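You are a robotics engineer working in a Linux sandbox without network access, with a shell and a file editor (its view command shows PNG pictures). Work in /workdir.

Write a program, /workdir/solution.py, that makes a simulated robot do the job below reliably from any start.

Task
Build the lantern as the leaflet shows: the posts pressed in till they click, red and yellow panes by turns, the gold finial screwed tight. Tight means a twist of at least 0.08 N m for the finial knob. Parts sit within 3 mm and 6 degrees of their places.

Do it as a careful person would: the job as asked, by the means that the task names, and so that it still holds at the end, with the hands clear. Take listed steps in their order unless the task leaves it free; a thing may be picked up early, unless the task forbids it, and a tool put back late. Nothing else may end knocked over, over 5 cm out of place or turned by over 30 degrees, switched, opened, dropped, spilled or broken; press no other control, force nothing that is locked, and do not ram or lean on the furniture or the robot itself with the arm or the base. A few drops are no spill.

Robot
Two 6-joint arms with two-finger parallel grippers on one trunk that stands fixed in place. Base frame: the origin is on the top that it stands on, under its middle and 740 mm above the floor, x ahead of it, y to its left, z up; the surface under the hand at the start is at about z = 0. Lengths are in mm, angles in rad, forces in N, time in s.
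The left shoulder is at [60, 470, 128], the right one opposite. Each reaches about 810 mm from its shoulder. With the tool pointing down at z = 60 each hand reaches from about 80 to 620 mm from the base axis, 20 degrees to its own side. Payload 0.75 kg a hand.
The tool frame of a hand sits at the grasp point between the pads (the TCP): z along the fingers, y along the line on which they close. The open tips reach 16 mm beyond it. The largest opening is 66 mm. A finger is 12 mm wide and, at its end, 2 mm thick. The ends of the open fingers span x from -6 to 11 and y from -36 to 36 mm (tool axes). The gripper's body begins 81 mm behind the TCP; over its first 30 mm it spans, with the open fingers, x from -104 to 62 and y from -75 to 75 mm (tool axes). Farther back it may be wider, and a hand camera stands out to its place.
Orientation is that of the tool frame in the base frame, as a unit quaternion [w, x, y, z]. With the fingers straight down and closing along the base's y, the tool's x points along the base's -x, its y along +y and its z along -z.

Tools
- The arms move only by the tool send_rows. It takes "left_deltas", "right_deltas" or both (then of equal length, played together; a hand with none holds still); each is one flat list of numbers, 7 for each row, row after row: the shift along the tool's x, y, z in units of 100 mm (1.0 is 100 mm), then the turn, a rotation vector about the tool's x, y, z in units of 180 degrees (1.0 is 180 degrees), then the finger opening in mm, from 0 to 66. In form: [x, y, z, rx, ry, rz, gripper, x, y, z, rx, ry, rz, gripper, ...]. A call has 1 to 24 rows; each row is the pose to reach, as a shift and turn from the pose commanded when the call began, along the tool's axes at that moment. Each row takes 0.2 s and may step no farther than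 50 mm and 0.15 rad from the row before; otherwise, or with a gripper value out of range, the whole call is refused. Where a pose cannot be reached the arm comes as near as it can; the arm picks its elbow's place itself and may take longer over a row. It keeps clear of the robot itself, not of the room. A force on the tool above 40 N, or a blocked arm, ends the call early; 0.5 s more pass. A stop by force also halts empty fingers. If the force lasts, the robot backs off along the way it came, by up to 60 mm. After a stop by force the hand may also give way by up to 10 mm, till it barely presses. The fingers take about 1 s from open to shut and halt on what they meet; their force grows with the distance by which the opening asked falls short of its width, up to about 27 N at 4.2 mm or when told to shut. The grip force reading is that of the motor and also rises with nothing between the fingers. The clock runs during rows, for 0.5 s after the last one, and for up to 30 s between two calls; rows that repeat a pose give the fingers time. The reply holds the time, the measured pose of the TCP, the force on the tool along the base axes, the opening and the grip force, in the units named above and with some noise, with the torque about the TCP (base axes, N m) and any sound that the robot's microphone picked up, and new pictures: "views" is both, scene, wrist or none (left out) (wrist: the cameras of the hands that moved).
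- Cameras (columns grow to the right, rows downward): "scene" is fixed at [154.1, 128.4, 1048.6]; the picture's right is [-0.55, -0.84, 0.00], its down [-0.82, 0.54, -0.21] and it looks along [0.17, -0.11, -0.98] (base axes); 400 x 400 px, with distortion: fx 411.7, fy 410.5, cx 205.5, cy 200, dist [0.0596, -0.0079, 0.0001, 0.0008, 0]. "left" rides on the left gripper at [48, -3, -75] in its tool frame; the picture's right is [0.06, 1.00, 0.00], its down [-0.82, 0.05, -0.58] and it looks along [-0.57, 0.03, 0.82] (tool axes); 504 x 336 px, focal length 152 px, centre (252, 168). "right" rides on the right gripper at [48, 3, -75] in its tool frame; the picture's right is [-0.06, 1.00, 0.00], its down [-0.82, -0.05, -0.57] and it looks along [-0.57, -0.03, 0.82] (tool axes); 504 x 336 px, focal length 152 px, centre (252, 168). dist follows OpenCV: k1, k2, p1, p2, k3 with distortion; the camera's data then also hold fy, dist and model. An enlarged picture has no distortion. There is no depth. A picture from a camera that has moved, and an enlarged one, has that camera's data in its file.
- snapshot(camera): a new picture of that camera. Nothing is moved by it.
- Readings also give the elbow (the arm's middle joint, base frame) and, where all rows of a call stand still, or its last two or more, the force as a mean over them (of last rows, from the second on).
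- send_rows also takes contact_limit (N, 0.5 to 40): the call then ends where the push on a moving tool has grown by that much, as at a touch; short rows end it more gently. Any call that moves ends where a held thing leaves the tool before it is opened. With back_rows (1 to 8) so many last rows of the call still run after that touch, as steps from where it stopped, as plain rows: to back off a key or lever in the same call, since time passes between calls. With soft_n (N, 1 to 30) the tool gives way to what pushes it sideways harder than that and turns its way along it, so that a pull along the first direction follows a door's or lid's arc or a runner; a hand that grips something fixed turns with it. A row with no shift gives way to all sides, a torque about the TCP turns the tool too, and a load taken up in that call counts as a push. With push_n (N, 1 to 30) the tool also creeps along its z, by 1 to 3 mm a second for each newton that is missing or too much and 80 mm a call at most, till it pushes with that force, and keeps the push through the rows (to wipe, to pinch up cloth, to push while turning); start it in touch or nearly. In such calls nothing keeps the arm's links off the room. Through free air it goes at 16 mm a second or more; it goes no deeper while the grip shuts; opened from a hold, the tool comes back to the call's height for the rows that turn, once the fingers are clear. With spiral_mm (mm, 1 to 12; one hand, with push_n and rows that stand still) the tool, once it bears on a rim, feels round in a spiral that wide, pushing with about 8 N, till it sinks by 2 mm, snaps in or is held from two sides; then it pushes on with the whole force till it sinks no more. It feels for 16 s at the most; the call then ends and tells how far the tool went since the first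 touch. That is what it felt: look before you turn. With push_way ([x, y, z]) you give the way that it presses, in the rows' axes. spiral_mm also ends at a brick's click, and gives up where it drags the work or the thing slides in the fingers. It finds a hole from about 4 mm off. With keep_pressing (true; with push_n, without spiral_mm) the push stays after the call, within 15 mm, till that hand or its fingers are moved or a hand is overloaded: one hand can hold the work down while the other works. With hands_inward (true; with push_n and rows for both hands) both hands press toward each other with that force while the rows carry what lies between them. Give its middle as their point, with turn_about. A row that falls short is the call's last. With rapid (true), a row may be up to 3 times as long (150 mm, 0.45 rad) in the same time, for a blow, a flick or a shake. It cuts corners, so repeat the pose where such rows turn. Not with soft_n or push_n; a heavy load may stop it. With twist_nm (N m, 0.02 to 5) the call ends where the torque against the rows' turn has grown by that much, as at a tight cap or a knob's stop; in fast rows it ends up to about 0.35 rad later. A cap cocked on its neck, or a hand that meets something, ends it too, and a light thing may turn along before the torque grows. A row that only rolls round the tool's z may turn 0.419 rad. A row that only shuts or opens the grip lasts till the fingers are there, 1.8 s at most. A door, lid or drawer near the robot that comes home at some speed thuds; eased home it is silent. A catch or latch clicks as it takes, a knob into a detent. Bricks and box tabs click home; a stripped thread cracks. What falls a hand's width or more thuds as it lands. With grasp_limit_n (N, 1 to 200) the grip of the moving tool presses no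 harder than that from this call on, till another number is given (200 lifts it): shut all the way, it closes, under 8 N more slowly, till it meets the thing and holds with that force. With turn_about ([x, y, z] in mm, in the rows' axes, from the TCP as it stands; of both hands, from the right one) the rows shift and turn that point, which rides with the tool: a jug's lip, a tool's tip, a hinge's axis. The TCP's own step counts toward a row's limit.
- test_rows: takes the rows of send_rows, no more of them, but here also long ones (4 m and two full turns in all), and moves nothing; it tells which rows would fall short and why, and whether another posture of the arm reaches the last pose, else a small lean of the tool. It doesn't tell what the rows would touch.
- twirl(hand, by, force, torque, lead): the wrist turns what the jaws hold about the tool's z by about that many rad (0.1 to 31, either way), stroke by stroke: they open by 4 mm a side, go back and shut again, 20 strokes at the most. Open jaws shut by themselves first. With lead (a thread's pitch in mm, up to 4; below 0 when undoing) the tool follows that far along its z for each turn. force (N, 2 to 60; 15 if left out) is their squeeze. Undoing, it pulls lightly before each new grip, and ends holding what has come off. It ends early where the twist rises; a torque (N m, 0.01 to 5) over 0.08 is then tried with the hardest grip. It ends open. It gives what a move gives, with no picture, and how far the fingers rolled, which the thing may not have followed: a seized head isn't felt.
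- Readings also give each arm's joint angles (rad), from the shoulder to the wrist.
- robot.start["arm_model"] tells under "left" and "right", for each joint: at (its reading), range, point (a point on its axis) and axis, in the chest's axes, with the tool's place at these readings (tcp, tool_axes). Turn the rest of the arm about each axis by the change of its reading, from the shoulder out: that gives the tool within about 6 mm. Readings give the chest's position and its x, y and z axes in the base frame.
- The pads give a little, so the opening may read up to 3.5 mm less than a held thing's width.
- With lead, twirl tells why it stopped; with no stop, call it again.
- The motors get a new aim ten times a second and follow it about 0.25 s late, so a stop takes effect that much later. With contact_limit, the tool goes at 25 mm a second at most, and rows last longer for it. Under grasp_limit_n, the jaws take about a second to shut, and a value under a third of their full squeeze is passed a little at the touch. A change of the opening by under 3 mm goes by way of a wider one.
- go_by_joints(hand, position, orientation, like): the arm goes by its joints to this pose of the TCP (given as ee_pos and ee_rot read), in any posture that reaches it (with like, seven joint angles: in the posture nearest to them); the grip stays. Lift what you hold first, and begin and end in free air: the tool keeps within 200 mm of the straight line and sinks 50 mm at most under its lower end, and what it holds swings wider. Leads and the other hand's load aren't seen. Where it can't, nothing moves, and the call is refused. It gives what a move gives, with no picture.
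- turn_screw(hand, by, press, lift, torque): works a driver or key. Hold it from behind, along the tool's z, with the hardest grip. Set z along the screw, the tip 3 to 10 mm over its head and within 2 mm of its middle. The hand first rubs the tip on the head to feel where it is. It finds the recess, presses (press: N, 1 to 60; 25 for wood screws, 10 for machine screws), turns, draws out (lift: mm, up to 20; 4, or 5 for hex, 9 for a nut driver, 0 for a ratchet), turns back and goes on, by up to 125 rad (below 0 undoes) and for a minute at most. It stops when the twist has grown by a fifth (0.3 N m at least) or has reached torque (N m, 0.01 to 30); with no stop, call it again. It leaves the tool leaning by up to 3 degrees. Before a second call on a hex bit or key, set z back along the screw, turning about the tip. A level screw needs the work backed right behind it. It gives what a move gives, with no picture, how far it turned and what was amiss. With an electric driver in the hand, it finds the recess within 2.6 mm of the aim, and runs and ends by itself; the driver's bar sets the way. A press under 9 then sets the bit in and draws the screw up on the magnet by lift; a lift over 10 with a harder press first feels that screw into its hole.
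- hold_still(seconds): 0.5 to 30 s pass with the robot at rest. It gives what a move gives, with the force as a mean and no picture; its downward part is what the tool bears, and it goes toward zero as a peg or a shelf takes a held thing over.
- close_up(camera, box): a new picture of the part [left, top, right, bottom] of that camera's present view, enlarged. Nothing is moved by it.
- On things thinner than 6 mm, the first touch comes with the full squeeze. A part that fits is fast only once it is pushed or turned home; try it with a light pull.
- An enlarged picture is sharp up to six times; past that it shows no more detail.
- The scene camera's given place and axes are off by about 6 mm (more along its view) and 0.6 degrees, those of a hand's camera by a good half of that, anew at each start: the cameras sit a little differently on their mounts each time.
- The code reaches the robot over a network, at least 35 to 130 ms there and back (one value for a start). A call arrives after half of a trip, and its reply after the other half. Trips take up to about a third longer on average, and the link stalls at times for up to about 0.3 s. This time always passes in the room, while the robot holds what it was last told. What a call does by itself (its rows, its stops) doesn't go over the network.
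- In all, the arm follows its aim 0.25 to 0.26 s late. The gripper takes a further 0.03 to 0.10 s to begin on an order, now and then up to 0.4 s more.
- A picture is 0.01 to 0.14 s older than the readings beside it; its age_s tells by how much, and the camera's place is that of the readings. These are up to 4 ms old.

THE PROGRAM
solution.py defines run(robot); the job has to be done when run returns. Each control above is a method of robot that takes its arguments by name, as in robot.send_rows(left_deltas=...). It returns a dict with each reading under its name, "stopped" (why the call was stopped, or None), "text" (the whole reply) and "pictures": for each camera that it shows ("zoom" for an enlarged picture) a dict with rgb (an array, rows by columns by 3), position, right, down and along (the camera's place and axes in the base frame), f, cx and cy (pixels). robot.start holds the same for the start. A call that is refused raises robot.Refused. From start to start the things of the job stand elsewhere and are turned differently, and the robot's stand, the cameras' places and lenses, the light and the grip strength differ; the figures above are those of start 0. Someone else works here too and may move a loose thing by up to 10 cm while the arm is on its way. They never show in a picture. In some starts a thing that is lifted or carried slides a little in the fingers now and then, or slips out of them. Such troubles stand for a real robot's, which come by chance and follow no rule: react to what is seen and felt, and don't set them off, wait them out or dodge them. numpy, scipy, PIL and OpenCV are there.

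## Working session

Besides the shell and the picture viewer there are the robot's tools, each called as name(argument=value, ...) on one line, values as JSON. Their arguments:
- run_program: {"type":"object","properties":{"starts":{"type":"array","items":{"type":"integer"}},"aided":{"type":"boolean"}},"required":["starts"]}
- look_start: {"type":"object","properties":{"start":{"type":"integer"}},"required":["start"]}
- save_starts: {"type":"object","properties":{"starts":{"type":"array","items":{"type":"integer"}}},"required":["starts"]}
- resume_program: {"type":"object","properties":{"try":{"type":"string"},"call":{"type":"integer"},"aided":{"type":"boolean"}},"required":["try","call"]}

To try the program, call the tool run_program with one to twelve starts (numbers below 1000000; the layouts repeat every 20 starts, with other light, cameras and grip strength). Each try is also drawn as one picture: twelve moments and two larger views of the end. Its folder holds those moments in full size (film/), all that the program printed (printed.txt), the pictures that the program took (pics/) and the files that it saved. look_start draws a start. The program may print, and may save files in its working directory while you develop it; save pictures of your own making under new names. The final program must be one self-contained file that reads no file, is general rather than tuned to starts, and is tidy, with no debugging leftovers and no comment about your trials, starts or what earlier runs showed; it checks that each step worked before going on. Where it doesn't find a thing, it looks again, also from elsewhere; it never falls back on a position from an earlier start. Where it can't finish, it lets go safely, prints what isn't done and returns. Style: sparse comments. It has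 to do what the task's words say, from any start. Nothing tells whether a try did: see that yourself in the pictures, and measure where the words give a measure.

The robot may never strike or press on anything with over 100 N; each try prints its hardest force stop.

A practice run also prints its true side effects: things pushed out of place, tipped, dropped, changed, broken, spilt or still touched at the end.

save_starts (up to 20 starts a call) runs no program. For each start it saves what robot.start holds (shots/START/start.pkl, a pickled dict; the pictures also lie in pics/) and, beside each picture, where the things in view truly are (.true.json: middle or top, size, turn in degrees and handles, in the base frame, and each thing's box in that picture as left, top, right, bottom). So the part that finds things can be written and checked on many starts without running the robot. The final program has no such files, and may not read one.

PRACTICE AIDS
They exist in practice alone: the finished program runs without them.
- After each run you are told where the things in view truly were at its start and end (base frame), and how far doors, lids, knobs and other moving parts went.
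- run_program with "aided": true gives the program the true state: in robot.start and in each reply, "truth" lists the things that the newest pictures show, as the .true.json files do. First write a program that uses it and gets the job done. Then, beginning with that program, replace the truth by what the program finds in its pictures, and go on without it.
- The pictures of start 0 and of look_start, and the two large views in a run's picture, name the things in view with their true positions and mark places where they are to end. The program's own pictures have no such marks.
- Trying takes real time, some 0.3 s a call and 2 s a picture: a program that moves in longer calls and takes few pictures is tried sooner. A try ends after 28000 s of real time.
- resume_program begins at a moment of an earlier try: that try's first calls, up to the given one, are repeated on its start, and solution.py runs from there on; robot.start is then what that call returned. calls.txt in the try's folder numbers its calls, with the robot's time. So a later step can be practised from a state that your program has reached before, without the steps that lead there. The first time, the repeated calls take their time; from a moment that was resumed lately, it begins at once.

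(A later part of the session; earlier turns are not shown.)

```bash
cd /workdir/dev; ls -la . parts; cat build.sh; cat parts/00_head* parts/10_arm*
```

```text
.:
total 296800
drwxr-xr-x 6 agent agent      4096 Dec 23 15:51 .
drwxr-xr-x 8 agent agent      4096 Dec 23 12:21 ..
drwxr-xr-x 2 agent agent      4096 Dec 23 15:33 __pycache__
-rw-r--r-- 1 agent agent    377030 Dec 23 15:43 a.png
-rw-r--r-- 1 agent agent      1395 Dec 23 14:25 b10.py
-rw-r--r-- 1 agent agent      2361 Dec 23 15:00 b11.py
-rw-r--r-- 1 agent agent      1215 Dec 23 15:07 b12.py
-rw-r--r-- 1 agent agent      1676 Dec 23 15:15 b13.py
-rw-r--r-- 1 agent agent      1958 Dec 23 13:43 b8.py
-rw-r--r-- 1 agent agent      2324 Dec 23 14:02 b9.py
-rw-r--r-- 1 agent agent      1043 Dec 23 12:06 basepos.py
-rwxr-xr-x 1 agent agent       218 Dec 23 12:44 build.sh
-rw-r--r-- 1 agent agent 298267288 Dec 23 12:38 cal.pkl
-rw-r--r-- 1 agent agent     53163 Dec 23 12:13 d005.pkl
-rw-r--r-- 1 agent agent      3527 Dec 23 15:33 dbg.py
-rw-r--r-- 1 agent agent      1366 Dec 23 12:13 e1.py
-rw-r--r-- 1 agent agent      3408 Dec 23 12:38 e10.py
-rw-r--r-- 1 agent agent      1309 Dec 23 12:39 e11.py
-rw-r--r-- 1 agent agent      3298 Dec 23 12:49 e12.py
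-rw-r--r-- 1 agent agent      1493 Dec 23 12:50 e13.py
-rw-r--r-- 1 agent agent       511 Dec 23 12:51 e14.py
-rw-r--r-- 1 agent agent      1189 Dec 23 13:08 e15.py
-rw-r--r-- 1 agent agent       523 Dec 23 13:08 e16.py
-rw-r--r-- 1 agent agent      1584 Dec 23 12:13 e2.py
-rw-r--r-- 1 agent agent      1954 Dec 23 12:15 e3.py
-rw-r--r-- 1 agent agent       531 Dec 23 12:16 e4.py
-rw-r--r-- 1 agent agent      1049 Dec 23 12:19 e5.py
-rw-r--r-- 1 agent agent       578 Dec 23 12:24 e6.py
-rw-r--r-- 1 agent agent       638 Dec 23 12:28 e7.py
-rw-r--r-- 1 agent agent       235 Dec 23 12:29 e8.py
-rw-r--r-- 1 agent agent      2351 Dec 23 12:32 e9.py
-rw-r--r-- 1 agent agent       277 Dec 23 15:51 ed.py
-rw-r--r-- 1 agent agent      1237 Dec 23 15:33 harness.py
-rw-r--r-- 1 agent agent      3035 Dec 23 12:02 kin.py
-rw-r--r-- 1 agent agent     76145 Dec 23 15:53 lib.py
-rw-r--r-- 1 agent agent      1086 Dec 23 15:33 logger.py
-rw-r--r-- 1 agent agent       764 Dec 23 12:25 mont.py
drwxr-xr-x 2 agent agent      4096 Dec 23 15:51 parts
drwxr-xr-x 2 agent agent      4096 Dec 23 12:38 parts_old1
drwxr-xr-x 2 agent agent      4096 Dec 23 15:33 parts_old2
-rw-r--r-- 1 agent agent       278 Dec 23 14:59 roofT.pkl
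-rw-r--r-- 1 agent agent   2416245 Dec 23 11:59 scenes0.png
-rw-r--r-- 1 agent agent   2412633 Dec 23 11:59 scenes1.png
-rw-r--r-- 1 agent agent      2632 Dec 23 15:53 sim.py
-rw-r--r-- 1 agent agent       336 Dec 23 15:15 t1.py
-rw-r--r-- 1 agent agent       823 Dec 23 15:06 t2.py
-rw-r--r-- 1 agent agent       875 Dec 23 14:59 t3.py
-rw-r--r-- 1 agent agent       542 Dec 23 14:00 t4.py
-rw-r--r-- 1 agent agent       945 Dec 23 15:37 t5.py
-rw-r--r-- 1 agent agent       146 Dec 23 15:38 t6.py
-rw-r--r-- 1 agent agent      2096 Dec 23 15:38 t7.py
-rw-r--r-- 1 agent agent       774 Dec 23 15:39 t8.py
-rw-r--r-- 1 agent agent      2299 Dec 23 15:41 t9.py
-rw-r--r-- 1 agent agent      1585 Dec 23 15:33 tools.py
-rw-r--r-- 1 agent agent       650 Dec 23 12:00 truth.py
-rw-r--r-- 1 agent agent      4643 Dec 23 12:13 vis0.py
-rw-r--r-- 1 agent agent      1232 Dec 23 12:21 x1.py
-rw-r--r-- 1 agent agent      4807 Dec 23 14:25 x10.py
-rw-r--r-- 1 agent agent      5773 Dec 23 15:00 x11.py
-rw-r--r-- 1 agent agent      4627 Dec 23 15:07 x12.py
-rw-r--r-- 1 agent agent      5088 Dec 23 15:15 x13.py
-rw-r--r-- 1 agent agent      1399 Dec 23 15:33 x14.py
-rw-r--r-- 1 agent agent      1249 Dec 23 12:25 x2.py
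-rw-r--r-- 1 agent agent       651 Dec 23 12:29 x3.py
-rw-r--r-- 1 agent agent      3645 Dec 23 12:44 x4.py
-rw-r--r-- 1 agent agent      2451 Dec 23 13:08 x5.py
-rw-r--r-- 1 agent agent      4323 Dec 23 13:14 x6.py
-rw-r--r-- 1 agent agent      4932 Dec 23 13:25 x7.py
-rw-r--r-- 1 agent agent      5221 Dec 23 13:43 x8.py
-rw-r--r-- 1 agent agent      5736 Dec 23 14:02 x9.py
-rw-r--r-- 1 agent agent      3412 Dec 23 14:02 xc.py

parts:
total 104
drwxr-xr-x 2 agent agent  4096 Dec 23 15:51 .
drwxr-xr-x 6 agent agent  4096 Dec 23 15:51 ..
-rw-r--r-- 1 agent agent  2010 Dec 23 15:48 00_head.py
-rw-r--r-- 1 agent agent 13581 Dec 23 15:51 10_arm.py
-rw-r--r-- 1 agent agent  9288 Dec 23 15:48 20_vision.py
-rw-r--r-- 1 agent agent  9430 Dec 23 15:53 30_shapes.py
-rw-r--r-- 1 agent agent  5426 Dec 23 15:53 40_room.py
-rw-r--r-- 1 agent agent  6094 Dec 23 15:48 50_spot.py
-rw-r--r-- 1 agent agent 11768 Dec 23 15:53 60_job.py
-rw-r--r-- 1 agent agent 13978 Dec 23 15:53 70_handle.py
-rw-r--r-- 1 agent agent  4570 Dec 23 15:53 80_build.py
#!/bin/bash
# build.sh [experiment file]
cd /workdir/dev; cat parts/*.py > lib.py
if [ -n "$1" ]; then cat lib.py harness.py $1 > ../solution.py; else cp lib.py ../solution.py; fi; python3 -m py_compile ../solution.py
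"""Builds the New Year lantern: candle, posts, panes, frame, roof, finial.

Lengths are in mm, angles in rad, poses are 4 x 4 matrices in the base frame.
"""
import copy

import cv2
import numpy as np
from scipy.ndimage import binary_opening, gaussian_filter1d
from scipy.optimize import least_squares
from scipy.sparse.csgraph import dijkstra
from scipy.spatial.transform import Rotation

DEG = np.pi / 180
SIXTH = np.pi / 3
UP = np.array([0.0, 0.0, 1.0])


class Trouble(Exception):
    """A step did not work out."""


# ---------------------------------------------------------------- poses

def rot(v):
    return cv2.Rodrigues(np.array(v, float))[0]


def rotvec(R):
    return Rotation.from_matrix(R).as_rotvec()


def pose(p=(0, 0, 0), R=None):
    T = np.eye(4)
    T[:3, 3] = p
    if R is not None:
        T[:3, :3] = R
    return T


def flat(x, y, z=0.0, yaw=0.0):
    return pose((x, y, z), rot(UP * yaw))


def inv(T):
    return pose(-T[:3, :3].T @ T[:3, 3], T[:3, :3].T)


def step(x):
    return pose(x[:3], rot(x[3:]))


def gap_between(A, B):
    """Shift and turn from pose A to pose B, along A's axes."""
    D = inv(A) @ B
    return np.r_[D[:3, 3], rotvec(D[:3, :3])]


def carried(T):
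    """The matrix that gives a small shift and turn of frame T as one of its parent frame."""
    R = T[:3, :3]
    return np.block([[R, np.cross(T[:3, 3], R.T).T], [np.zeros((3, 3)), R]])


def apply(T, P):
    return np.asarray(P, float) @ T[:3, :3].T + T[:3, 3]


def raised(T, dz):
    return pose(UP * dz) @ T


def yaw_of(T):
    return np.arctan2(T[1, 0], T[0, 0])


def wrap(a, period=2 * np.pi):
    return (a + period / 2) % period - period / 2


def polar(r, a, z=0.0):
    return np.array([r * np.cos(a), r * np.sin(a), z])


def pointing(p, heading, lean=0.0):
    """Tool pose whose camera looks toward `heading`, the fingers leaning that way."""
    return pose(p, rot(UP * heading) @ np.diag([-1.0, 1, -1]) @ rot((0, -lean, 0)))


def norm(v):
    return np.linalg.norm(v, axis=-1)


# ---------------------------------------------------------------- arms

JOINTS = [0, 1, 3, 4, 5, 6]
STIFFNESS = np.array([43, 265, 227, 78, 37, 10.4])
FRICTION = np.array([2.2, 5.6, 8.3, 2.7, 2.7, 2.0]) * 1e-3
MASSES = np.array([0.56, 0.69, 0.02, 0.05])
FULL_OPEN = 66.0
PADS = np.array([3.0, 0.0, 10.0])
FINGER = np.array([(8.2, 0, 18), (-1.7, 0, 18), (-1.7, 2, 18), (8.2, 2, 18),
                   (26, 6, -60), (-30, 6, -60), (-30, 36, -60), (26, 36, -60)])


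class Arm:
    """One arm: its kinematics as read, its calibration, and a servo for its soft joints."""

    def __init__(self, robot, hand):
        self.robot, self.hand = robot, hand
        start = robot.start
        model = start["arm_model"][hand]
        chest = np.array(start[hand + "_ee_pos"]) - model["tcp"]
        self.at = np.array(model["at"])[JOINTS]
        self.limits = np.array(model["range"])[JOINTS] + (0.08, -0.08)
        self.limits[2, 0] = 0.25
        self.points = np.array(model["point"])[JOINTS] + chest
        self.axes = np.array(model["axis"])[JOINTS]
        self.axes /= norm(self.axes)[:, None]
        self.cross = np.array([np.cross(np.eye(3), a) for a in self.axes])
        self.home = pose(model["tcp"] + chest,
                         Rotation.from_matrix(np.array(model["tool_axes"]).T).as_matrix())
        self.shoulder = self.points[1]
        self.side = np.sign(self.shoulder[1])
        self.lens_data = start["pictures"][hand]
        self.mount = inv(self.home) @ camera_pose(self.lens_data)
        self.lens = self.mount.copy()
        self.error = np.zeros(15)
        self.grip = FULL_OPEN
        self.load, self.hold = None, np.eye(4)
        self.table = None
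        self.heard = ""
        self.take_in(start)
        self.lose_aim()

    def links(self, q):
        """Each link's displacement from the model's posture; q may be a stack."""
        turn = (q - self.at)[..., None, None]
        R = np.eye(3) + np.sin(turn) * self.cross + (1 - np.cos(turn)) * (self.cross @ self.cross)
        T = np.zeros(R.shape[:-2] + (4, 4))
        T[..., :3, :3] = R
        T[..., :3, 3] = self.points - (R @ self.points[..., None])[..., 0]
        T[..., 3, 3] = 1
        for i in range(1, 6):
            T[..., i, :, :] = T[..., i - 1, :, :] @ T[..., i, :, :]
        return T

    def read_pose(self, q):
        return self.links(q)[..., 5, :, :] @ self.home

    def camera(self, q, error=None):
        e = self.error if error is None else error
        return pose(e[12:]) @ self.read_pose(q + e[:6]) @ self.mount @ step(e[6:12])

    def tool(self, q=None):
        """Where the fingers truly are."""
        return self.camera(self.q if q is None else q) @ inv(self.lens)

    def screws(self, q):
        T = self.links(q)
        points = (T[:, :3, :3] @ self.points[..., None])[..., 0] + T[:, :3, 3]
        return points, (T[:, :3, :3] @ self.axes[..., None])[..., 0]

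    def jacobian(self, q, point):
        points, axes = self.screws(q)
        return np.c_[np.cross(axes, point - points), axes].T

    def solve(self, forward, T, q):
        for _ in range(25):
            F = forward(q)
            miss = np.r_[T[:3, 3] - F[:3, 3], 200 * rotvec(T[:3, :3] @ F[:3, :3].T)]
            if norm(miss) < 0.01:
                return q
            J = self.jacobian(q, F[:3, 3]) * np.repeat([1, 200], 3)[:, None]
            dq = np.linalg.solve(J.T @ J + np.eye(6), J.T @ miss)
            q = q + dq * min(1, 0.6 / abs(dq).max())
            q[2] = max(q[2], 0.04)
        return None

    def heading(self, p):
        return np.arctan2(p[1] - self.shoulder[1], p[0] - self.shoulder[0])

    def reach(self, T, near=None):
        """Joint angles that put the fingers at T, or None."""
        wrist = apply(T, (0, 0, -norm(self.points[4] - self.home[:3, 3])))
        span = norm(self.points[2] - self.shoulder) + norm(self.points[4] - self.points[2])
        if norm(wrist - self.shoulder) > span + 10:
            return None
        if near is None:
            heading = self.heading(wrist)
            roll = wrap(np.arctan2(-T[0, 1], T[1, 1]) - heading) * self.side
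            near = np.array([-heading * self.side, 0.4, 1.1, 0, 1.4, roll])
        q = self.solve(self.tool, T, near)
        if q is None or (q < self.limits[:, 0]).any() or (q > self.limits[:, 1]).any():
            return None
        return q

    def weight_levers(self, q):
        points, axes = self.screws(q)
        hand = apply(self.read_pose(q), [(0, 0, 0), (-100, 0, 0)])
        lever = [np.cross(axes, c - points)[:, 2] * (np.arange(6) <= last)
                 for c, last in zip((points[2], points[4], *hand), (1, 3, 5, 5))]
        return np.array(lever).T * 9.81e-3

    def sag(self, q):
        """How far the joints' aims lie from q when they just carry the arm."""
        return self.weight_levers(q) @ MASSES / STIFFNESS + (0, -0.0018, 0, 0, 0.001, 0)

    def band(self, q):
        """How far an aim may lead a joint before friction lets it go."""
        return FRICTION + (0, 0.48 * abs(self.sag(q)[1]), 0, 0, 0, 0)

    def take_in(self, reply):
        self.q = np.array(reply[self.hand + "_joint angles"])[JOINTS]
        self.gap = reply[self.hand + "_finger_gap"]
        self.sharpen(np.zeros(3), reply[self.hand + "_ee_pos"])
        self.heard += str(reply.get("heard", ""))

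    def sharpen(self, point, read):
        """Refines the rounded joint angles by the read place of a point of the tool."""
        place = apply(self.read_pose(self.q), point)
        J = self.jacobian(self.q, place)[:3]
        self.q = self.q + J.T @ np.linalg.solve(J @ J.T + 4e4 * np.eye(3), read - place)

    def call(self, tool, **arguments):
        try:
            reply = getattr(self.robot, tool)(**arguments)
        except self.robot.Refused as refusal:
            raise Trouble(f"{tool} refused: {refusal}")
        self.take_in(reply)
        return reply

    def lose_aim(self):
        self.aim = self.read_pose(self.q + self.sag(self.q))

    def fix_aim(self):
        """Gives an absolute aim, from which the relative rows are then counted."""
        x, y, z, w = Rotation.from_matrix(self.aim[:3, :3]).as_quat()
        self.call("go_by_joints", hand=self.hand, position=self.aim[:3, 3].tolist(),
                  orientation=[w, x, y, z], like=np.insert(self.q, 2, 0).tolist())

    def send(self, aims, grip=None, **options):
        """Sends joint aims as rows; raises Trouble if the robot stops."""
        self.grip = self.grip if grip is None else grip
        todo = list(self.read_pose(np.array(aims)))
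        while todo:
            rows, last = [], self.aim
            while todo and len(rows) < 24:
                d = gap_between(last, todo[0])
                n = int(max(norm(d[:3]) / 48, norm(d[3:]) / 0.145)) + 1
                last = last @ step(d / n) if n > 1 else todo.pop(0)
                d = gap_between(self.aim, last)
                rows.append([*d[:3] / 100, *d[3:] / np.pi, self.grip])
            reply = self.call("send_rows", **{self.hand + "_deltas": np.ravel(rows).tolist()}, **options)
            self.aim = last
            if reply["stopped"] or "out of reach" in reply["text"]:
                self.lose_aim()
            if reply["stopped"]:
                raise Trouble(f"{self.hand} arm stopped: {reply['stopped']}")

    def follow(self, path, grip=None, **options):
        """Runs through the joint path, leading each joint by its sag and friction."""
        moves = np.diff([self.q, *path], axis=0)
        ways = np.sign(moves) * (abs(moves) > 1e-4)
        ways[:, abs(moves).sum(0) < 4e-4] = 0
        aims = [q + self.sag(q) + self.band(q) * way
                for q, way in zip([self.q, *path], [0.85 * ways[0], *ways])]
        self.send(aims + [aims[-1]] * 2 + [path[-1] + self.sag(path[-1])], grip, **options)

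    def give(self, q, point, force):
        """How far the joints' aims must lead q for this point of the tool to exert the force."""
        J = self.jacobian(q, apply(self.tool(q), point))[:3]
        return J.T @ force / 1000 / STIFFNESS

    def press(self, T, point, force, rows=4):
        """Moves to T and then bears straight down with this force, in N, at the point."""
        path = self.line(T, 3)
        q = path[-1]
        lead = self.sag(q) + self.band(q) * (0, 1, 0, 0, 0, 0)
        load = self.give(q, point, -UP * force)
        self.send([p + lead for p in path] + [q + lead + load * min(k / rows, 1) for k in range(1, rows + 3)])

    def relax(self):
        self.send([self.q + self.sag(self.q)])

    def settle(self, q, point, within, tries=6):
        """Nudges the lighter joints till this point of the tool is where q puts it, seen from above."""
        goal = apply(self.tool(q), point)
        lead, rest = np.zeros(6), self.q
        for _ in range(tries):
            miss = (goal - apply(self.tool(), point))[:2]
            if norm(miss) < within:
                break
            J = self.jacobian(self.q, goal)[:2][:, [0, 4]]
            dq = np.zeros(6)
            dq[[0, 4]] = np.linalg.solve(J, miss)
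            dq[[0, 4]] *= abs(dq[[0, 4]]) * norm(J.T) > 0.5 * within
            target = np.where([1, 0, 0, 0, 1, 0], self.q + dq, rest)
            self.send([target + self.sag(q) + lead + 0.8 * self.band(q) * np.sign(dq)])
            lead += 0.6 * (target - self.q) * (dq != 0)
        return lead

    def strain(self, tools):
        """How awkward each of these tool poses is for the arm."""
        wrist = tools[..., :3, 3] - 200 * tools[..., :3, 2] - self.shoulder
        heading = np.arctan2(wrist[..., 1], wrist[..., 0])
        roll = wrap(np.arctan2(-tools[..., 0, 1], tools[..., 1, 1]) - heading)
        aside = tools[..., 1, 2] * np.cos(heading) - tools[..., 0, 2] * np.sin(heading)
        cost = (np.maximum(norm(wrist) - 555, 0) / 25) ** 2 + 0.25 * roll ** 2 + 3 * aside ** 2
        return np.where((norm(wrist) < 599) & (abs(roll) < 2.7), cost, np.inf)

    def spaced(self, corners, pace):
        """Rows along a joint path with these corners, easing in and out of each leg."""
        path = []
        for a, b in zip(corners, corners[1:]):
            probes = self.read_pose(np.linspace(a, b, 5))[:, :3, 3]
            n = int(max(norm(np.diff(probes, axis=0)).sum() / pace, abs(b - a).max() / 0.11)) + 1
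            rates = np.minimum(np.minimum(np.arange(1, n + 3), np.arange(n + 2, 0, -1)), 2.5)
            path += [a + (b - a) * s for s in np.cumsum(rates) / rates.sum()]
        return path

    def line(self, T, pace):
        """Joint path on the straight line from here to T."""
        here, q, path = self.tool(), self.q, []
        d = gap_between(here, T)
        n = int(max(norm(d[:3]) / pace, norm(d[3:]) * 150 / pace)) + 1
        for k in range(1, n + 1):
            q = self.solve(self.tool, here @ step(d * k / n), q)
            if q is None:
                raise Trouble(f"out of the {self.hand} arm's reach")
            path.append(q)
        return path

    def glide(self, T, pace=10.0, **options):
        self.follow(self.line(T, pace), **options)

    def set_grip(self, grip, **options):
        self.grip = grip
        self.call("send_rows", **{self.hand + "_deltas": [0, 0, 0, 0, 0, 0, grip]}, **options)

    def roll(self, by, pace=0.4, **options):
        """Turns the wrist alone; gives whether it was stopped, and the twist that it bears."""
        n = int(abs(by) / pace) + 1
        rows = [[0, 0, 0, 0, 0, by * min(k / n, 1) / np.pi, self.grip] for k in range(1, n + 3)]
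        reply = self.call("send_rows", **{self.hand + "_deltas": np.ravel(rows).tolist()}, **options)
        self.aim = self.aim @ flat(0, 0, 0, by)
        if reply["stopped"]:
            self.lose_aim()
        return bool(reply["stopped"]), -self.tool()[:3, 2] @ reply[self.hand + "_torque"]

    def grips(self, kind):
        return max(kind.width - 4.5, kind.width / 2) < self.gap < kind.width + 2

    def held(self):
        return self.tool() @ self.hold

    def look(self, points=None):
        """A view, enlarged so that it just takes in these points."""
        if points is None:
            picture = self.robot.snapshot(camera=self.hand)["pictures"][self.hand]
        else:
            picture = self.robot.close_up(camera=self.hand, box=self.box_around(points))["pictures"]["zoom"]
        self.sharpen(self.mount[:3, 3], picture["position"])
        view = View(picture, self.camera(self.q))
        view.q, view.tool, view.table = self.q, self.tool(), self.table
        for side in (1, -1):
            view.cover(apply(view.tool, (FINGER + (0, self.gap / 2, 0)) * (1, side, 1)))
        view.cover(apply(view.tool, rectangle(10, 75, -62) - (10, 0, 0)))
        if self.load:
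            self.load.T = self.held()
        return view

    def box_around(self, points):
        whole = self.lens_data
        X = apply(inv(self.camera(self.q)), points)
        X = X[X[:, 2] > 10]
        size = np.array(whole["rgb"].shape[1::-1])
        low, high = np.zeros(2), size
        if len(X):
            uv = np.clip((whole["cx"], whole["cy"]) + whole["f"] * X[:, :2] / X[:, 2:], 0, size)
            low, high = uv.min(0), uv.max(0)
        span = size * np.clip(np.ceil(((high - low) / size).max() * 168), 28, 160) / 168
        corner = np.clip((low + high - span) / 2, 0, size - span).round()
        return [int(round(v)) for v in (*corner, *(corner + span))]


def camera_pose(picture):
    R = np.array([picture["right"], picture["down"], picture["along"]]).T
    return pose(picture["position"], Rotation.from_matrix(R).as_matrix())
```

```bash
cd /workdir/dev; cat parts/20_vision* parts/30_shapes*
```

```text
# ---------------------------------------------------------------- edges

# An edge sample is a row: point, tangent, outward direction, and the weights of
# red, green and blue whose sum rises outward (all zero: any contrast).
ANY = (0, 0, 0)
REDDER = (1, 0, 0)
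GREYER = (-0.5, 0, 0.5)
LESS_GOLD = (0, -0.5, 0.5)
LESS_GREEN = (0.3, -0.6, 0.3)
BRIGHTER = (0.33, 0.34, 0.33)
DARKER = (-0.33, -0.34, -0.33)


def segment(a, b, outward, rise, spacing=4.0, trim=1.0):
    a, b = np.array(a, float), np.array(b, float)
    length = norm(b - a)
    along = np.linspace(trim, length - trim, max(2, int(length / spacing)))[:, None]
    tangent = (b - a) / length
    return np.c_[a + along * tangent, np.tile(np.r_[tangent, outward, rise], (len(along), 1))]


def outline(corners, rise, spacing=4.0, trim=1.0):
    corners = np.array(corners, float)
    middle = corners.mean(0)
    return np.vstack([segment(a, b, (a + b) / 2 - middle, rise, spacing, trim)
                      for a, b in zip(corners, np.roll(corners, -1, 0))])


def hexagon(radius, z=0.0):
    return np.array([polar(radius, k * SIXTH, z) for k in range(6)])


def arc(middle, radius, rise, n=16, toward=0.0, half=np.pi):
    a = toward + half * (2 * np.arange(n) + 1 - n) / n
    out = np.c_[np.cos(a), np.sin(a), 0 * a]
    return np.c_[middle + radius * out, np.cross(UP, out), out, np.tile(rise, (n, 1))]


def flanks(eye, low, high, rise, spacing=4.0):
    """The two outlines of an upright cone or cylinder between two (radius, z)."""
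    toward = np.arctan2(eye[1], eye[0])
    slope = (high[0] - low[0]) / (high[1] - low[1])
    spread = np.arccos(np.clip((low[0] + slope * (eye[2] - low[1])) / norm(eye[:2]), -1, 1))
    return np.vstack([segment(polar(low[0], a, low[1]), polar(high[0], a, high[1]),
                              polar(1, a), rise, spacing, 0.5)
                      for a in (toward - spread, toward + spread)])


def lathe(eye, profile, rise, spacing):
    """The outline of a turned body with this profile of (radius, z)."""
    radii, heights = np.array(profile, float).T
    edges = np.vstack([arc((0, 0, z), r, rise, int(2 * np.pi * r / spacing) + 4) for r, z in profile]
                      + [flanks(eye, a, b, rise, spacing) for a, b in zip(profile, profile[1:])])
    z = np.r_[heights, np.arange(heights[0], heights[-1], 0.5)]
    along = (z - eye[2]) / (edges[:, 2:3] - eye[2])
    off_axis = norm(eye[:2] + along[..., None] * (edges[:, None, :2] - eye[:2]))
    return edges[(off_axis - np.interp(z, heights, radii)).min(1) > -0.05]


def prism(eye, corners, height, rise, spacing):
    """The outline of a convex upright prism on these corners."""
    ends = np.roll(corners, -1, 0)
    outward = np.cross(ends - corners, UP)
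    outward /= norm(outward)[:, None]
    facing = ((eye - corners) * outward).sum(1) > 0
    top, edges = UP * height, []
    for k, (a, b) in enumerate(zip(corners, ends)):
        edges.append(segment(a, b, -UP, rise, spacing) if facing[k]
                     else segment(a + top, b + top, outward[k], rise, spacing))
        if facing[k] != facing[k - 1]:
            edges.append(segment(a, a + top, outward[k - facing[k]], rise, spacing))
    return np.vstack(edges)


def moved(T, edges):
    R = T[:3, :3].T
    return np.c_[apply(T, edges[:, :3]), edges[:, 3:6] @ R, edges[:, 6:9] @ R, edges[:, 9:]]


class View:
    """A picture and the camera's pose; `covered` marks what the hand hides."""

    def __init__(self, picture, T=None):
        self.rgb = picture["rgb"]
        self.light = (self.rgb.astype(np.float32) / 255) ** 2.2
        self.f = picture["f"]
        self.centre = np.array([picture["cx"], picture["cy"]]) - 0.5
        self.size = np.array(self.rgb.shape[1::-1])
        self.T = camera_pose(picture) if T is None else T
        self.covered = np.zeros(self.rgb.shape[:2], np.uint8)

    def pixels(self, P):
        X = apply(inv(self.T), P)
        return np.where(X[..., 2:] > 3, self.centre + self.f * X[..., :2] / np.maximum(X[..., 2:], 3), -1e4)

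    def sample(self, image, uv, outside=0.0):
        uv = np.clip(uv, -1e4, 1e4).astype(np.float32)
        return cv2.remap(image, uv[..., 0], uv[..., 1], cv2.INTER_LINEAR, borderValue=outside)

    def cover(self, P, margin=3):
        uv = self.pixels(P)
        uv = uv[uv[:, 0] != -1e4]
        if len(uv) > 2:
            hull = cv2.convexHull(np.clip(uv, -2e4, 2e4).astype(np.int32))
            cv2.fillConvexPoly(self.covered, hull, 255)
            cv2.polylines(self.covered, [hull], True, 255, 2 * margin)

    def without(self, things):
        """The same view with these things marked as covering it."""
        view = copy.copy(self)
        view.covered = self.covered.copy()
        for thing in things:
            for hull in thing.kind.hulls:
                view.cover(apply(thing.T, hull))
        return view

    def shows(self, P, border=3):
        uv = self.pixels(P)
        inside = ((uv > border) & (uv < self.size - border - 1)).all(-1)
        return inside & (self.sample(self.covered, uv[None])[0] == 0)

    def find_edges(self, edges, reach):
        """For each sample: the picture's nearest matching edge, its normal, and its strength."""
        uv = self.pixels(edges[:, :3])
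        along = self.pixels(edges[:, :3] + 0.05 * edges[:, 3:6]) - uv
        along /= norm(along)[:, None] + 1e-12
        normal = along[:, ::-1] * (-1, 1)
        out = self.pixels(edges[:, :3] + 0.01 * edges[:, 6:9]) - uv
        normal *= np.where((out * normal).sum(1) < 0, -1, 1)[:, None]
        s = np.arange(-reach - 3, reach + 3.1, 0.5)
        line = uv[:, None] + s[:, None] * normal[:, None]
        profile = sum(self.sample(self.light, line + k * along[:, None]) for k in (-1.5, 0, 1.5)) / 3
        level = gaussian_filter1d(profile, 8, axis=1) + 0.008
        slope = gaussian_filter1d(profile, 1.8, axis=1, order=1)
        rise = edges[:, None, 9:]

        def rate(change):
            return np.where(rise.any(2), (change * rise).sum(2), norm(change) / 1.7)

        score = rate(slope / level[:, [len(s) // 2]])
        peaks = np.zeros_like(score)
        is_peak = (score[:, 1:-1] >= score[:, :-2]) & (score[:, 1:-1] > score[:, 2:])
        peaks[:, 1:-1] = np.where(is_peak, rate(slope / level)[:, 1:-1], 0)
        ranked = np.minimum(peaks, 0.5 * peaks + 0.05) * np.exp(-(s / reach) ** 2) * (abs(s) <= reach)
        best, k = np.clip(ranked.argmax(1), 1, len(s) - 2), np.arange(len(edges))
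        a, b, c = score[k, best - 1], score[k, best], score[k, best + 1]
        offset = s[best] + np.clip(0.25 * (a - c) / np.minimum(a - 2 * b + c, -1e-9), -0.5, 0.5)
        return uv + offset[:, None] * normal, normal, peaks[k, best] * (ranked[k, best] > 0)


class Fit:
    """A pose fitted to the edges in some sights, each a view and a shape.

    `doubt` is the spread of the guess (shift and turn along its own axes, or a covariance);
    `slack` is how far, in mm, the edges are looked for at first.
    """

    def __init__(self, sights, guess, doubt, slack, start=None):
        doubt = np.array(doubt, float)
        prior = np.linalg.inv(np.diag(doubt ** 2) if doubt.ndim == 1 else doubt)
        self.T = guess if start is None else start
        for shrink in (1, 0.7, 0.45, 0.25, 0.1, 0):
            found = [self.match(view, shape, slack * shrink) for view, shape in sights]
            for _ in range(3):
                self.info, pull = np.zeros((6, 6)), np.zeros(6)
                self.seen = self.good = 0
                for match in found:
                    pull += self.weigh(*match)
                pull += prior @ gap_between(guess, self.T)
                self.T = self.T @ step(-np.linalg.solve(self.info + prior, pull))
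        self.share = self.good / max(self.seen, 1)
        off = gap_between(guess, self.T)
        self.merit = self.good - 0.5 * off @ prior @ off
        self.doubt = np.linalg.inv(self.info + prior)

    def match(self, view, shape, slack):
        eye = apply(inv(self.T), view.T[:3, 3])
        edges = shape(eye)
        edges = edges[view.shows(apply(self.T, edges[:, :3]))]
        if not len(edges):
            return view, edges[:, :3], np.zeros((0, 2)), np.zeros((0, 2)), np.zeros(0), 1
        reach = max(2.5, slack * view.f / np.median(norm(edges[:, :3] - eye)))
        return (view, edges[:, :3], *view.find_edges(moved(self.T, edges), reach), reach)

    def weigh(self, view, points, target, normal, strength, reach):
        C = inv(view.T) @ self.T
        X = apply(C, points)
        X[:, 2] = np.maximum(X[:, 2], 3)
        miss = ((view.centre + view.f * X[:, :2] / X[:, 2:] - target) * normal).sum(1)
        push = np.c_[normal, -(normal * X[:, :2]).sum(1) / X[:, 2]] * view.f / X[:, 2:] @ C[:3, :3]
        J = np.c_[push, np.cross(points, push)]
        weight = np.clip(strength / 0.04 - 0.25, 0, 1) / (1 + (miss / (0.4 * reach)) ** 2) ** 2
        weight *= (2.5 / reach) ** 0.5
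        self.info += J.T @ (J * weight[:, None])
        self.seen += len(points)
        self.good += int(((abs(miss) < 1.2) & (strength > 0.02)).sum())
        return J.T @ (weight * miss)


def best_fit(sights, guess, doubt, slack, starts=()):
    return max((Fit(sights, guess, doubt, slack, start) for start in [guess, *starts]), key=lambda fit: fit.merit)


# ---------------------------------------------------------------- shapes

BASE_TOP = 30.0
HOLE_RING = 68.0
SLOT_RING = HOLE_RING * np.cos(SIXTH / 2)


def rectangle(half_x, half_y, z=0.0):
    return np.array([(half_x, half_y, z), (-half_x, half_y, z),
                     (-half_x, -half_y, z), (half_x, -half_y, z)])


def hole_place(k):
    return flat(*polar(HOLE_RING, k * SIXTH), k * SIXTH)


def slot_place(k):
    return flat(*polar(SLOT_RING, (k + 0.5) * SIXTH), (k + 0.5) * SIXTH)


BASE_EDGES = np.vstack(
    [arc(hole_place(k)[:3, 3], 4.3, REDDER, 12) for k in range(6)]
    + [outline(apply(slot_place(k), rectangle(2.8, 25.45)), REDDER) for k in range(6)]
    + [arc(np.zeros(3), 19.7, ANY, 24), outline(hexagon(88), ANY, 6, 3)])


def base_edges(eye):
    return BASE_EDGES


def finger_edges(gap):
    corners = np.array([(11.29, 10.02, 0), (7.78, 1.62, 18.39), (8.23, -0.07, 17.25),
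                        (-1.68, -0.15, 17.16), (-8.11, 1.67, 0)]) + (0, gap / 2, 0)
    sides = [(0, (0, 1, 0)), (2, (0, -1, 0)), (3, (-1, -1, 0))]
    return np.vstack([segment(corners[i] * flip, corners[i + 1] * flip, out * flip, BRIGHTER, 1.5)
                      for i, out in sides for flip in (np.ones(3), np.array([1, -1, 1]))])


def post_edges(eye):
    near = np.arctan2(eye[1], eye[0])
    return np.vstack([flanks(eye, (7.33, 28), (7.33, 116), ANY, 5),
                      flanks(eye, (7.33, 122), (7.33, 133), ANY, 3),
                      arc((0, 0, 11), 7.33, ANY, 11, near, 1.2),
                      arc((0, 0, 26.7), 7.33, DARKER, 11, near, 1.2),
                      arc((0, 0, 120.8), 7.33, DARKER, 9, near, 1.2),
                      arc((0, 0, 133), 7.33, ANY, 16, near, 2.4),
                      arc((0, 0, 133), 3.7, LESS_GOLD, 6, near, 1.2),
                      flanks(eye, (3.7, 133), (3.7, 138.3), LESS_GOLD, 1.5),
                      flanks(eye, (3.7, 138.3), (1.25, 145.5), LESS_GOLD, 1.5),
                      arc((0, 0, 145.5), 1.25, LESS_GOLD, 3, near + np.pi, 1.0)])


def crown_edges(places):
    """The shape made by the tops of posts that stand at these places."""
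    def edges(eye):
        tops = np.vstack([moved(T, post_edges(apply(inv(T), eye))) for T in places])
        return tops[tops[:, 2] > 105]
    return edges


def pane_edges(eye):
    ends = [segment((-2.5, y, z), (2.5, y, z), out, rise, 0.6, 0.6) for y in (-25, 25)
            for z, out, rise in ((132, (0, y, 0), ANY), (2.7, -UP, GREYER)) if z > 99 or y * eye[1] > 625]
    return np.vstack([prism(eye, rectangle(2.5, 25, 2.7), 129.3, GREYER, 3), *ends])


def candle_edges(eye):
    near = np.arctan2(eye[1], eye[0])
    return np.vstack([flanks(eye, (19.1, 3), (19.1, 54), ANY, 4), arc((0, 0, 54.6), 19, ANY, 14, near, 1.6),
                      arc((0, 0, 56), 16.6, ANY, 24), arc((0, 0, 0), 19.1, ANY, 12, near, 1.0),
                      lathe(eye, [(4.1, 59), (0.85, 71)], GREYER, 2.5)])


FRAME_EDGES = np.vstack([outline(hexagon(89.6, 14), ANY, 6, 3), outline(hexagon(52, 14), ANY, 5, 3)]
                        + [arc(polar(HOLE_RING, k * SIXTH, 14), 4.85, ANY, 10) for k in range(6)])


def frame_edges(eye):
    return FRAME_EDGES


ROOF_EDGES = np.vstack(
    [outline(hexagon(84.3, 12.5), GREYER, 5, 4), outline(hexagon(16.1, 59.7), ANY, 4, 2)]
    + [moved(flat(0, 0, 0, k * SIXTH), segment((r0, y, z0), (r1, y, z1), (0, y, 0), LESS_GREEN, 7, 3))
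       for k in range(6) for y in (-1.05, 1.05)
       for r0, z0, r1, z1 in ((84.3, 13, 45.2, 22.1), (45.2, 22.1, 16.5, 40.4))])


def roof_edges(eye):
    sight = eye - ROOF_EDGES[:, :3]
    share = np.clip(-(ROOF_EDGES[:, :2] * sight[:, :2]).sum(1) / norm(sight[:, :2]) ** 2, 0, 1)
    nearest = ROOF_EDGES[:, :3] + share[:, None] * sight
    hidden = (share > 0) & (norm(nearest[:, :2]) < np.interp(nearest[:, 2], (22, 40, 66, 67), (45, 18, 18, -1)))
    return ROOF_EDGES[~hidden | (ROOF_EDGES[:, 2] > 59)]


def finial_edges(eye):
    profile = [(11.5, 0), (11.5, 10), (10.8, 10.5), (13.4, 14), (13.4, 26), (6, 32.5), (7, 36.5), (2, 43)]
    return lathe(eye, profile, GREYER, 2.0)


def ring_of(radius, n, *rest):
    return [(*polar(radius, 2 * np.pi * k / n)[:2], *rest) for k in range(n)]


def rings(radius, n, *heights):
    return [point for z in heights for point in ring_of(radius, n, z)]


def hex_rings(*sizes):
    """Points along hexagons given as (radius, z)."""
    return [a + (b - a) * s for size in sizes for s in (0, 0.25, 0.5, 0.75)
            for a, b in zip(hexagon(*size), np.roll(hexagon(*size), 1, 0))]


def grasps(point, heading, leans, best=5):
    """Tool poses in a part's frame, the pads on `point`, each with what speaks against it."""
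    return [(pointing(point, heading, lean * DEG) @ pose(-PADS), ((lean - best) / 22) ** 2) for lean in leans]


class Kind:
    """What is known of a sort of part.

    solids: upright cylinders (x, y, radius, bottom, top) that fill it
    folds: the number of turns about its axis that leave it the same
    marks: points that have its tint, and points around it that have not
    rest: its height as laid out
    width, opening: the fingers' gap on it, and around it
    brink: how far over their grip the fingers just clear it
    entry: how far it goes into its seat from the first touch
    """

    def __init__(self, name, edges, solids, folds, tint=None, marks=(), rest=0.0,
                 grips=(), width=0, opening=0, brink=0, entry=0):
        self.name, self.edges, self.folds, self.tint, self.marks, self.rest = name, edges, folds, tint, marks, rest
        self.grips, self.width, self.opening, self.brink, self.entry = grips, width, opening, brink, entry
        self.solids = np.array(solids, float)
        self.height = self.solids[:, 4].max()
        self.turns = np.array([flat(0, 0, 0, 2 * np.pi * k / folds) for k in range(folds)])
        balls = []
        for x, y, r, low, high in solids:
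            inset = min(r, (high - low) / 2)
            n = 1 + int(np.ceil((high - low - 2 * inset) / max(r, 12)))
            balls += [(x, y, z, r) for z in np.linspace(low + inset, high - inset, n)]
        self.balls = np.array(balls)
        self.hulls = [np.array([polar(r * 1.04, a, z) + (x, y, 0) for z in (low, high)
                                for a in np.arange(12) * np.pi / 6]) for x, y, r, low, high in solids]


def board(name, half_x, half_y):
    return Kind(name, None, [(x, y, 24, 0, 17) for x in np.linspace(17 - half_x, half_x - 17, 5)
                             for y in np.linspace(17 - half_y, half_y - 17, 5)], 2)


BASE = Kind("base", base_edges, [(0, 0, 90, -BASE_TOP, 0)], 6, rest=BASE_TOP)
HOLDER = board("post holder", 48, 75)
RACK = board("pane rack", 70, 82)
CANDLE = Kind("candle", candle_edges, [(0, 0, 19, 0, 56), (0, 0, 4.5, 56, 72)], 24,
              "cream", (rings(12, 8, 10, 30, 50), rings(32, 12, 10, 50)),
              grips=grasps((0, 0, 42), 0, range(0, 50, 7)), width=38, opening=58, brink=40, entry=12)
POST = Kind("post", post_edges, [(0, 0, 4, 0, 10), (0, 0, 7.5, 10, 134), (0, 0, 4, 134, 146)], 24,
            "brown", (rings(0, 1, 39, 69, 99, 124), rings(18, 8, 69, 124)), rest=6,
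            grips=grasps((0, 0, 108), 0, range(12, 45, 6)), width=15, opening=30, brink=50, entry=11)
PANE = Kind("pane", pane_edges, [(0, y, 3.2, 0, 132) for y in np.linspace(-22, 22, 7)], 2,
            None, ([(0, y, z) for y in (-20, 0, 20) for z in (25, 75, 125)],
                   [(0, y, z) for y in (-31, 31) for z in (25, 75, 125)]
                   + [(x, y, z) for y in (-15, 15) for x, z in ((-12, 125), (0, 145), (12, 125))]), rest=5,
            grips=grasps((0, 0, 112), np.pi / 2, range(0, -40, -7), -10), width=5, opening=20, brink=34, entry=12)
FRAME = Kind("frame", frame_edges, ring_of(69, 18, 18, 0, 14), 6,
             "brown", (hex_rings((58, 15), (84, 15)), hex_rings((36, 5), (102, 5))),
             grips=[grip for turn in (-1, 1) for grip in
                    grasps(polar(61.5, SIXTH / 2, 10.5), (0.5 + 1.5 * turn) * SIXTH, range(0, 30, 7))],
             width=33, opening=52, brink=22, entry=13)
ROOF = Kind("roof", roof_edges, ring_of(66, 18, 16, 0, 18) + [(0, 0, 50, 0, 26), (0, 0, 30, 20, 38),
                                                              (0, 0, 16, 35, 60), (0, 0, 3, 60, 70)], 6,
            "red", (hex_rings((40, 25), (79, 10)), hex_rings((91, 10))),
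            grips=grasps((0, 0, 52), 0, range(0, 36, 7)), width=28, opening=48, brink=34, entry=9)
FINIAL = Kind("finial", finial_edges, [(0, 0, 13.5, 0, 43)], 24,
              "yellow", (rings(7, 6, 5, 15, 25), rings(26, 12, 5, 25)),
              grips=grasps((0, 0, 21), 0, range(0, 50, 7)), width=27, opening=48, brink=36, entry=10)


class Thing:
    def __init__(self, kind, T=None, tint=None):
        self.kind, self.tint = kind, tint or kind.tint
        self.T = pose(UP * kind.rest) if T is None else T
        self.seat, self.placed = None, False
        self.sunk = 12.0 if kind is PANE else -np.inf

    def edges(self, eye):
        edges = self.kind.edges(eye)
        return edges[edges[:, 2] > self.sunk]

    def points(self, grow=0.0):
        P = np.vstack(self.kind.hulls)
        return apply(self.T, P + grow * np.sign(P - P.mean(0)))

    def middle(self):
        return apply(self.T, UP * self.kind.height / 2)

    def solids(self):
        S = self.kind.solids
        return np.c_[apply(self.T, S[:, :3] * (1, 1, 0))[:, :2], S[:, 2], S[:, 3:] + self.T[2, 3]]
```

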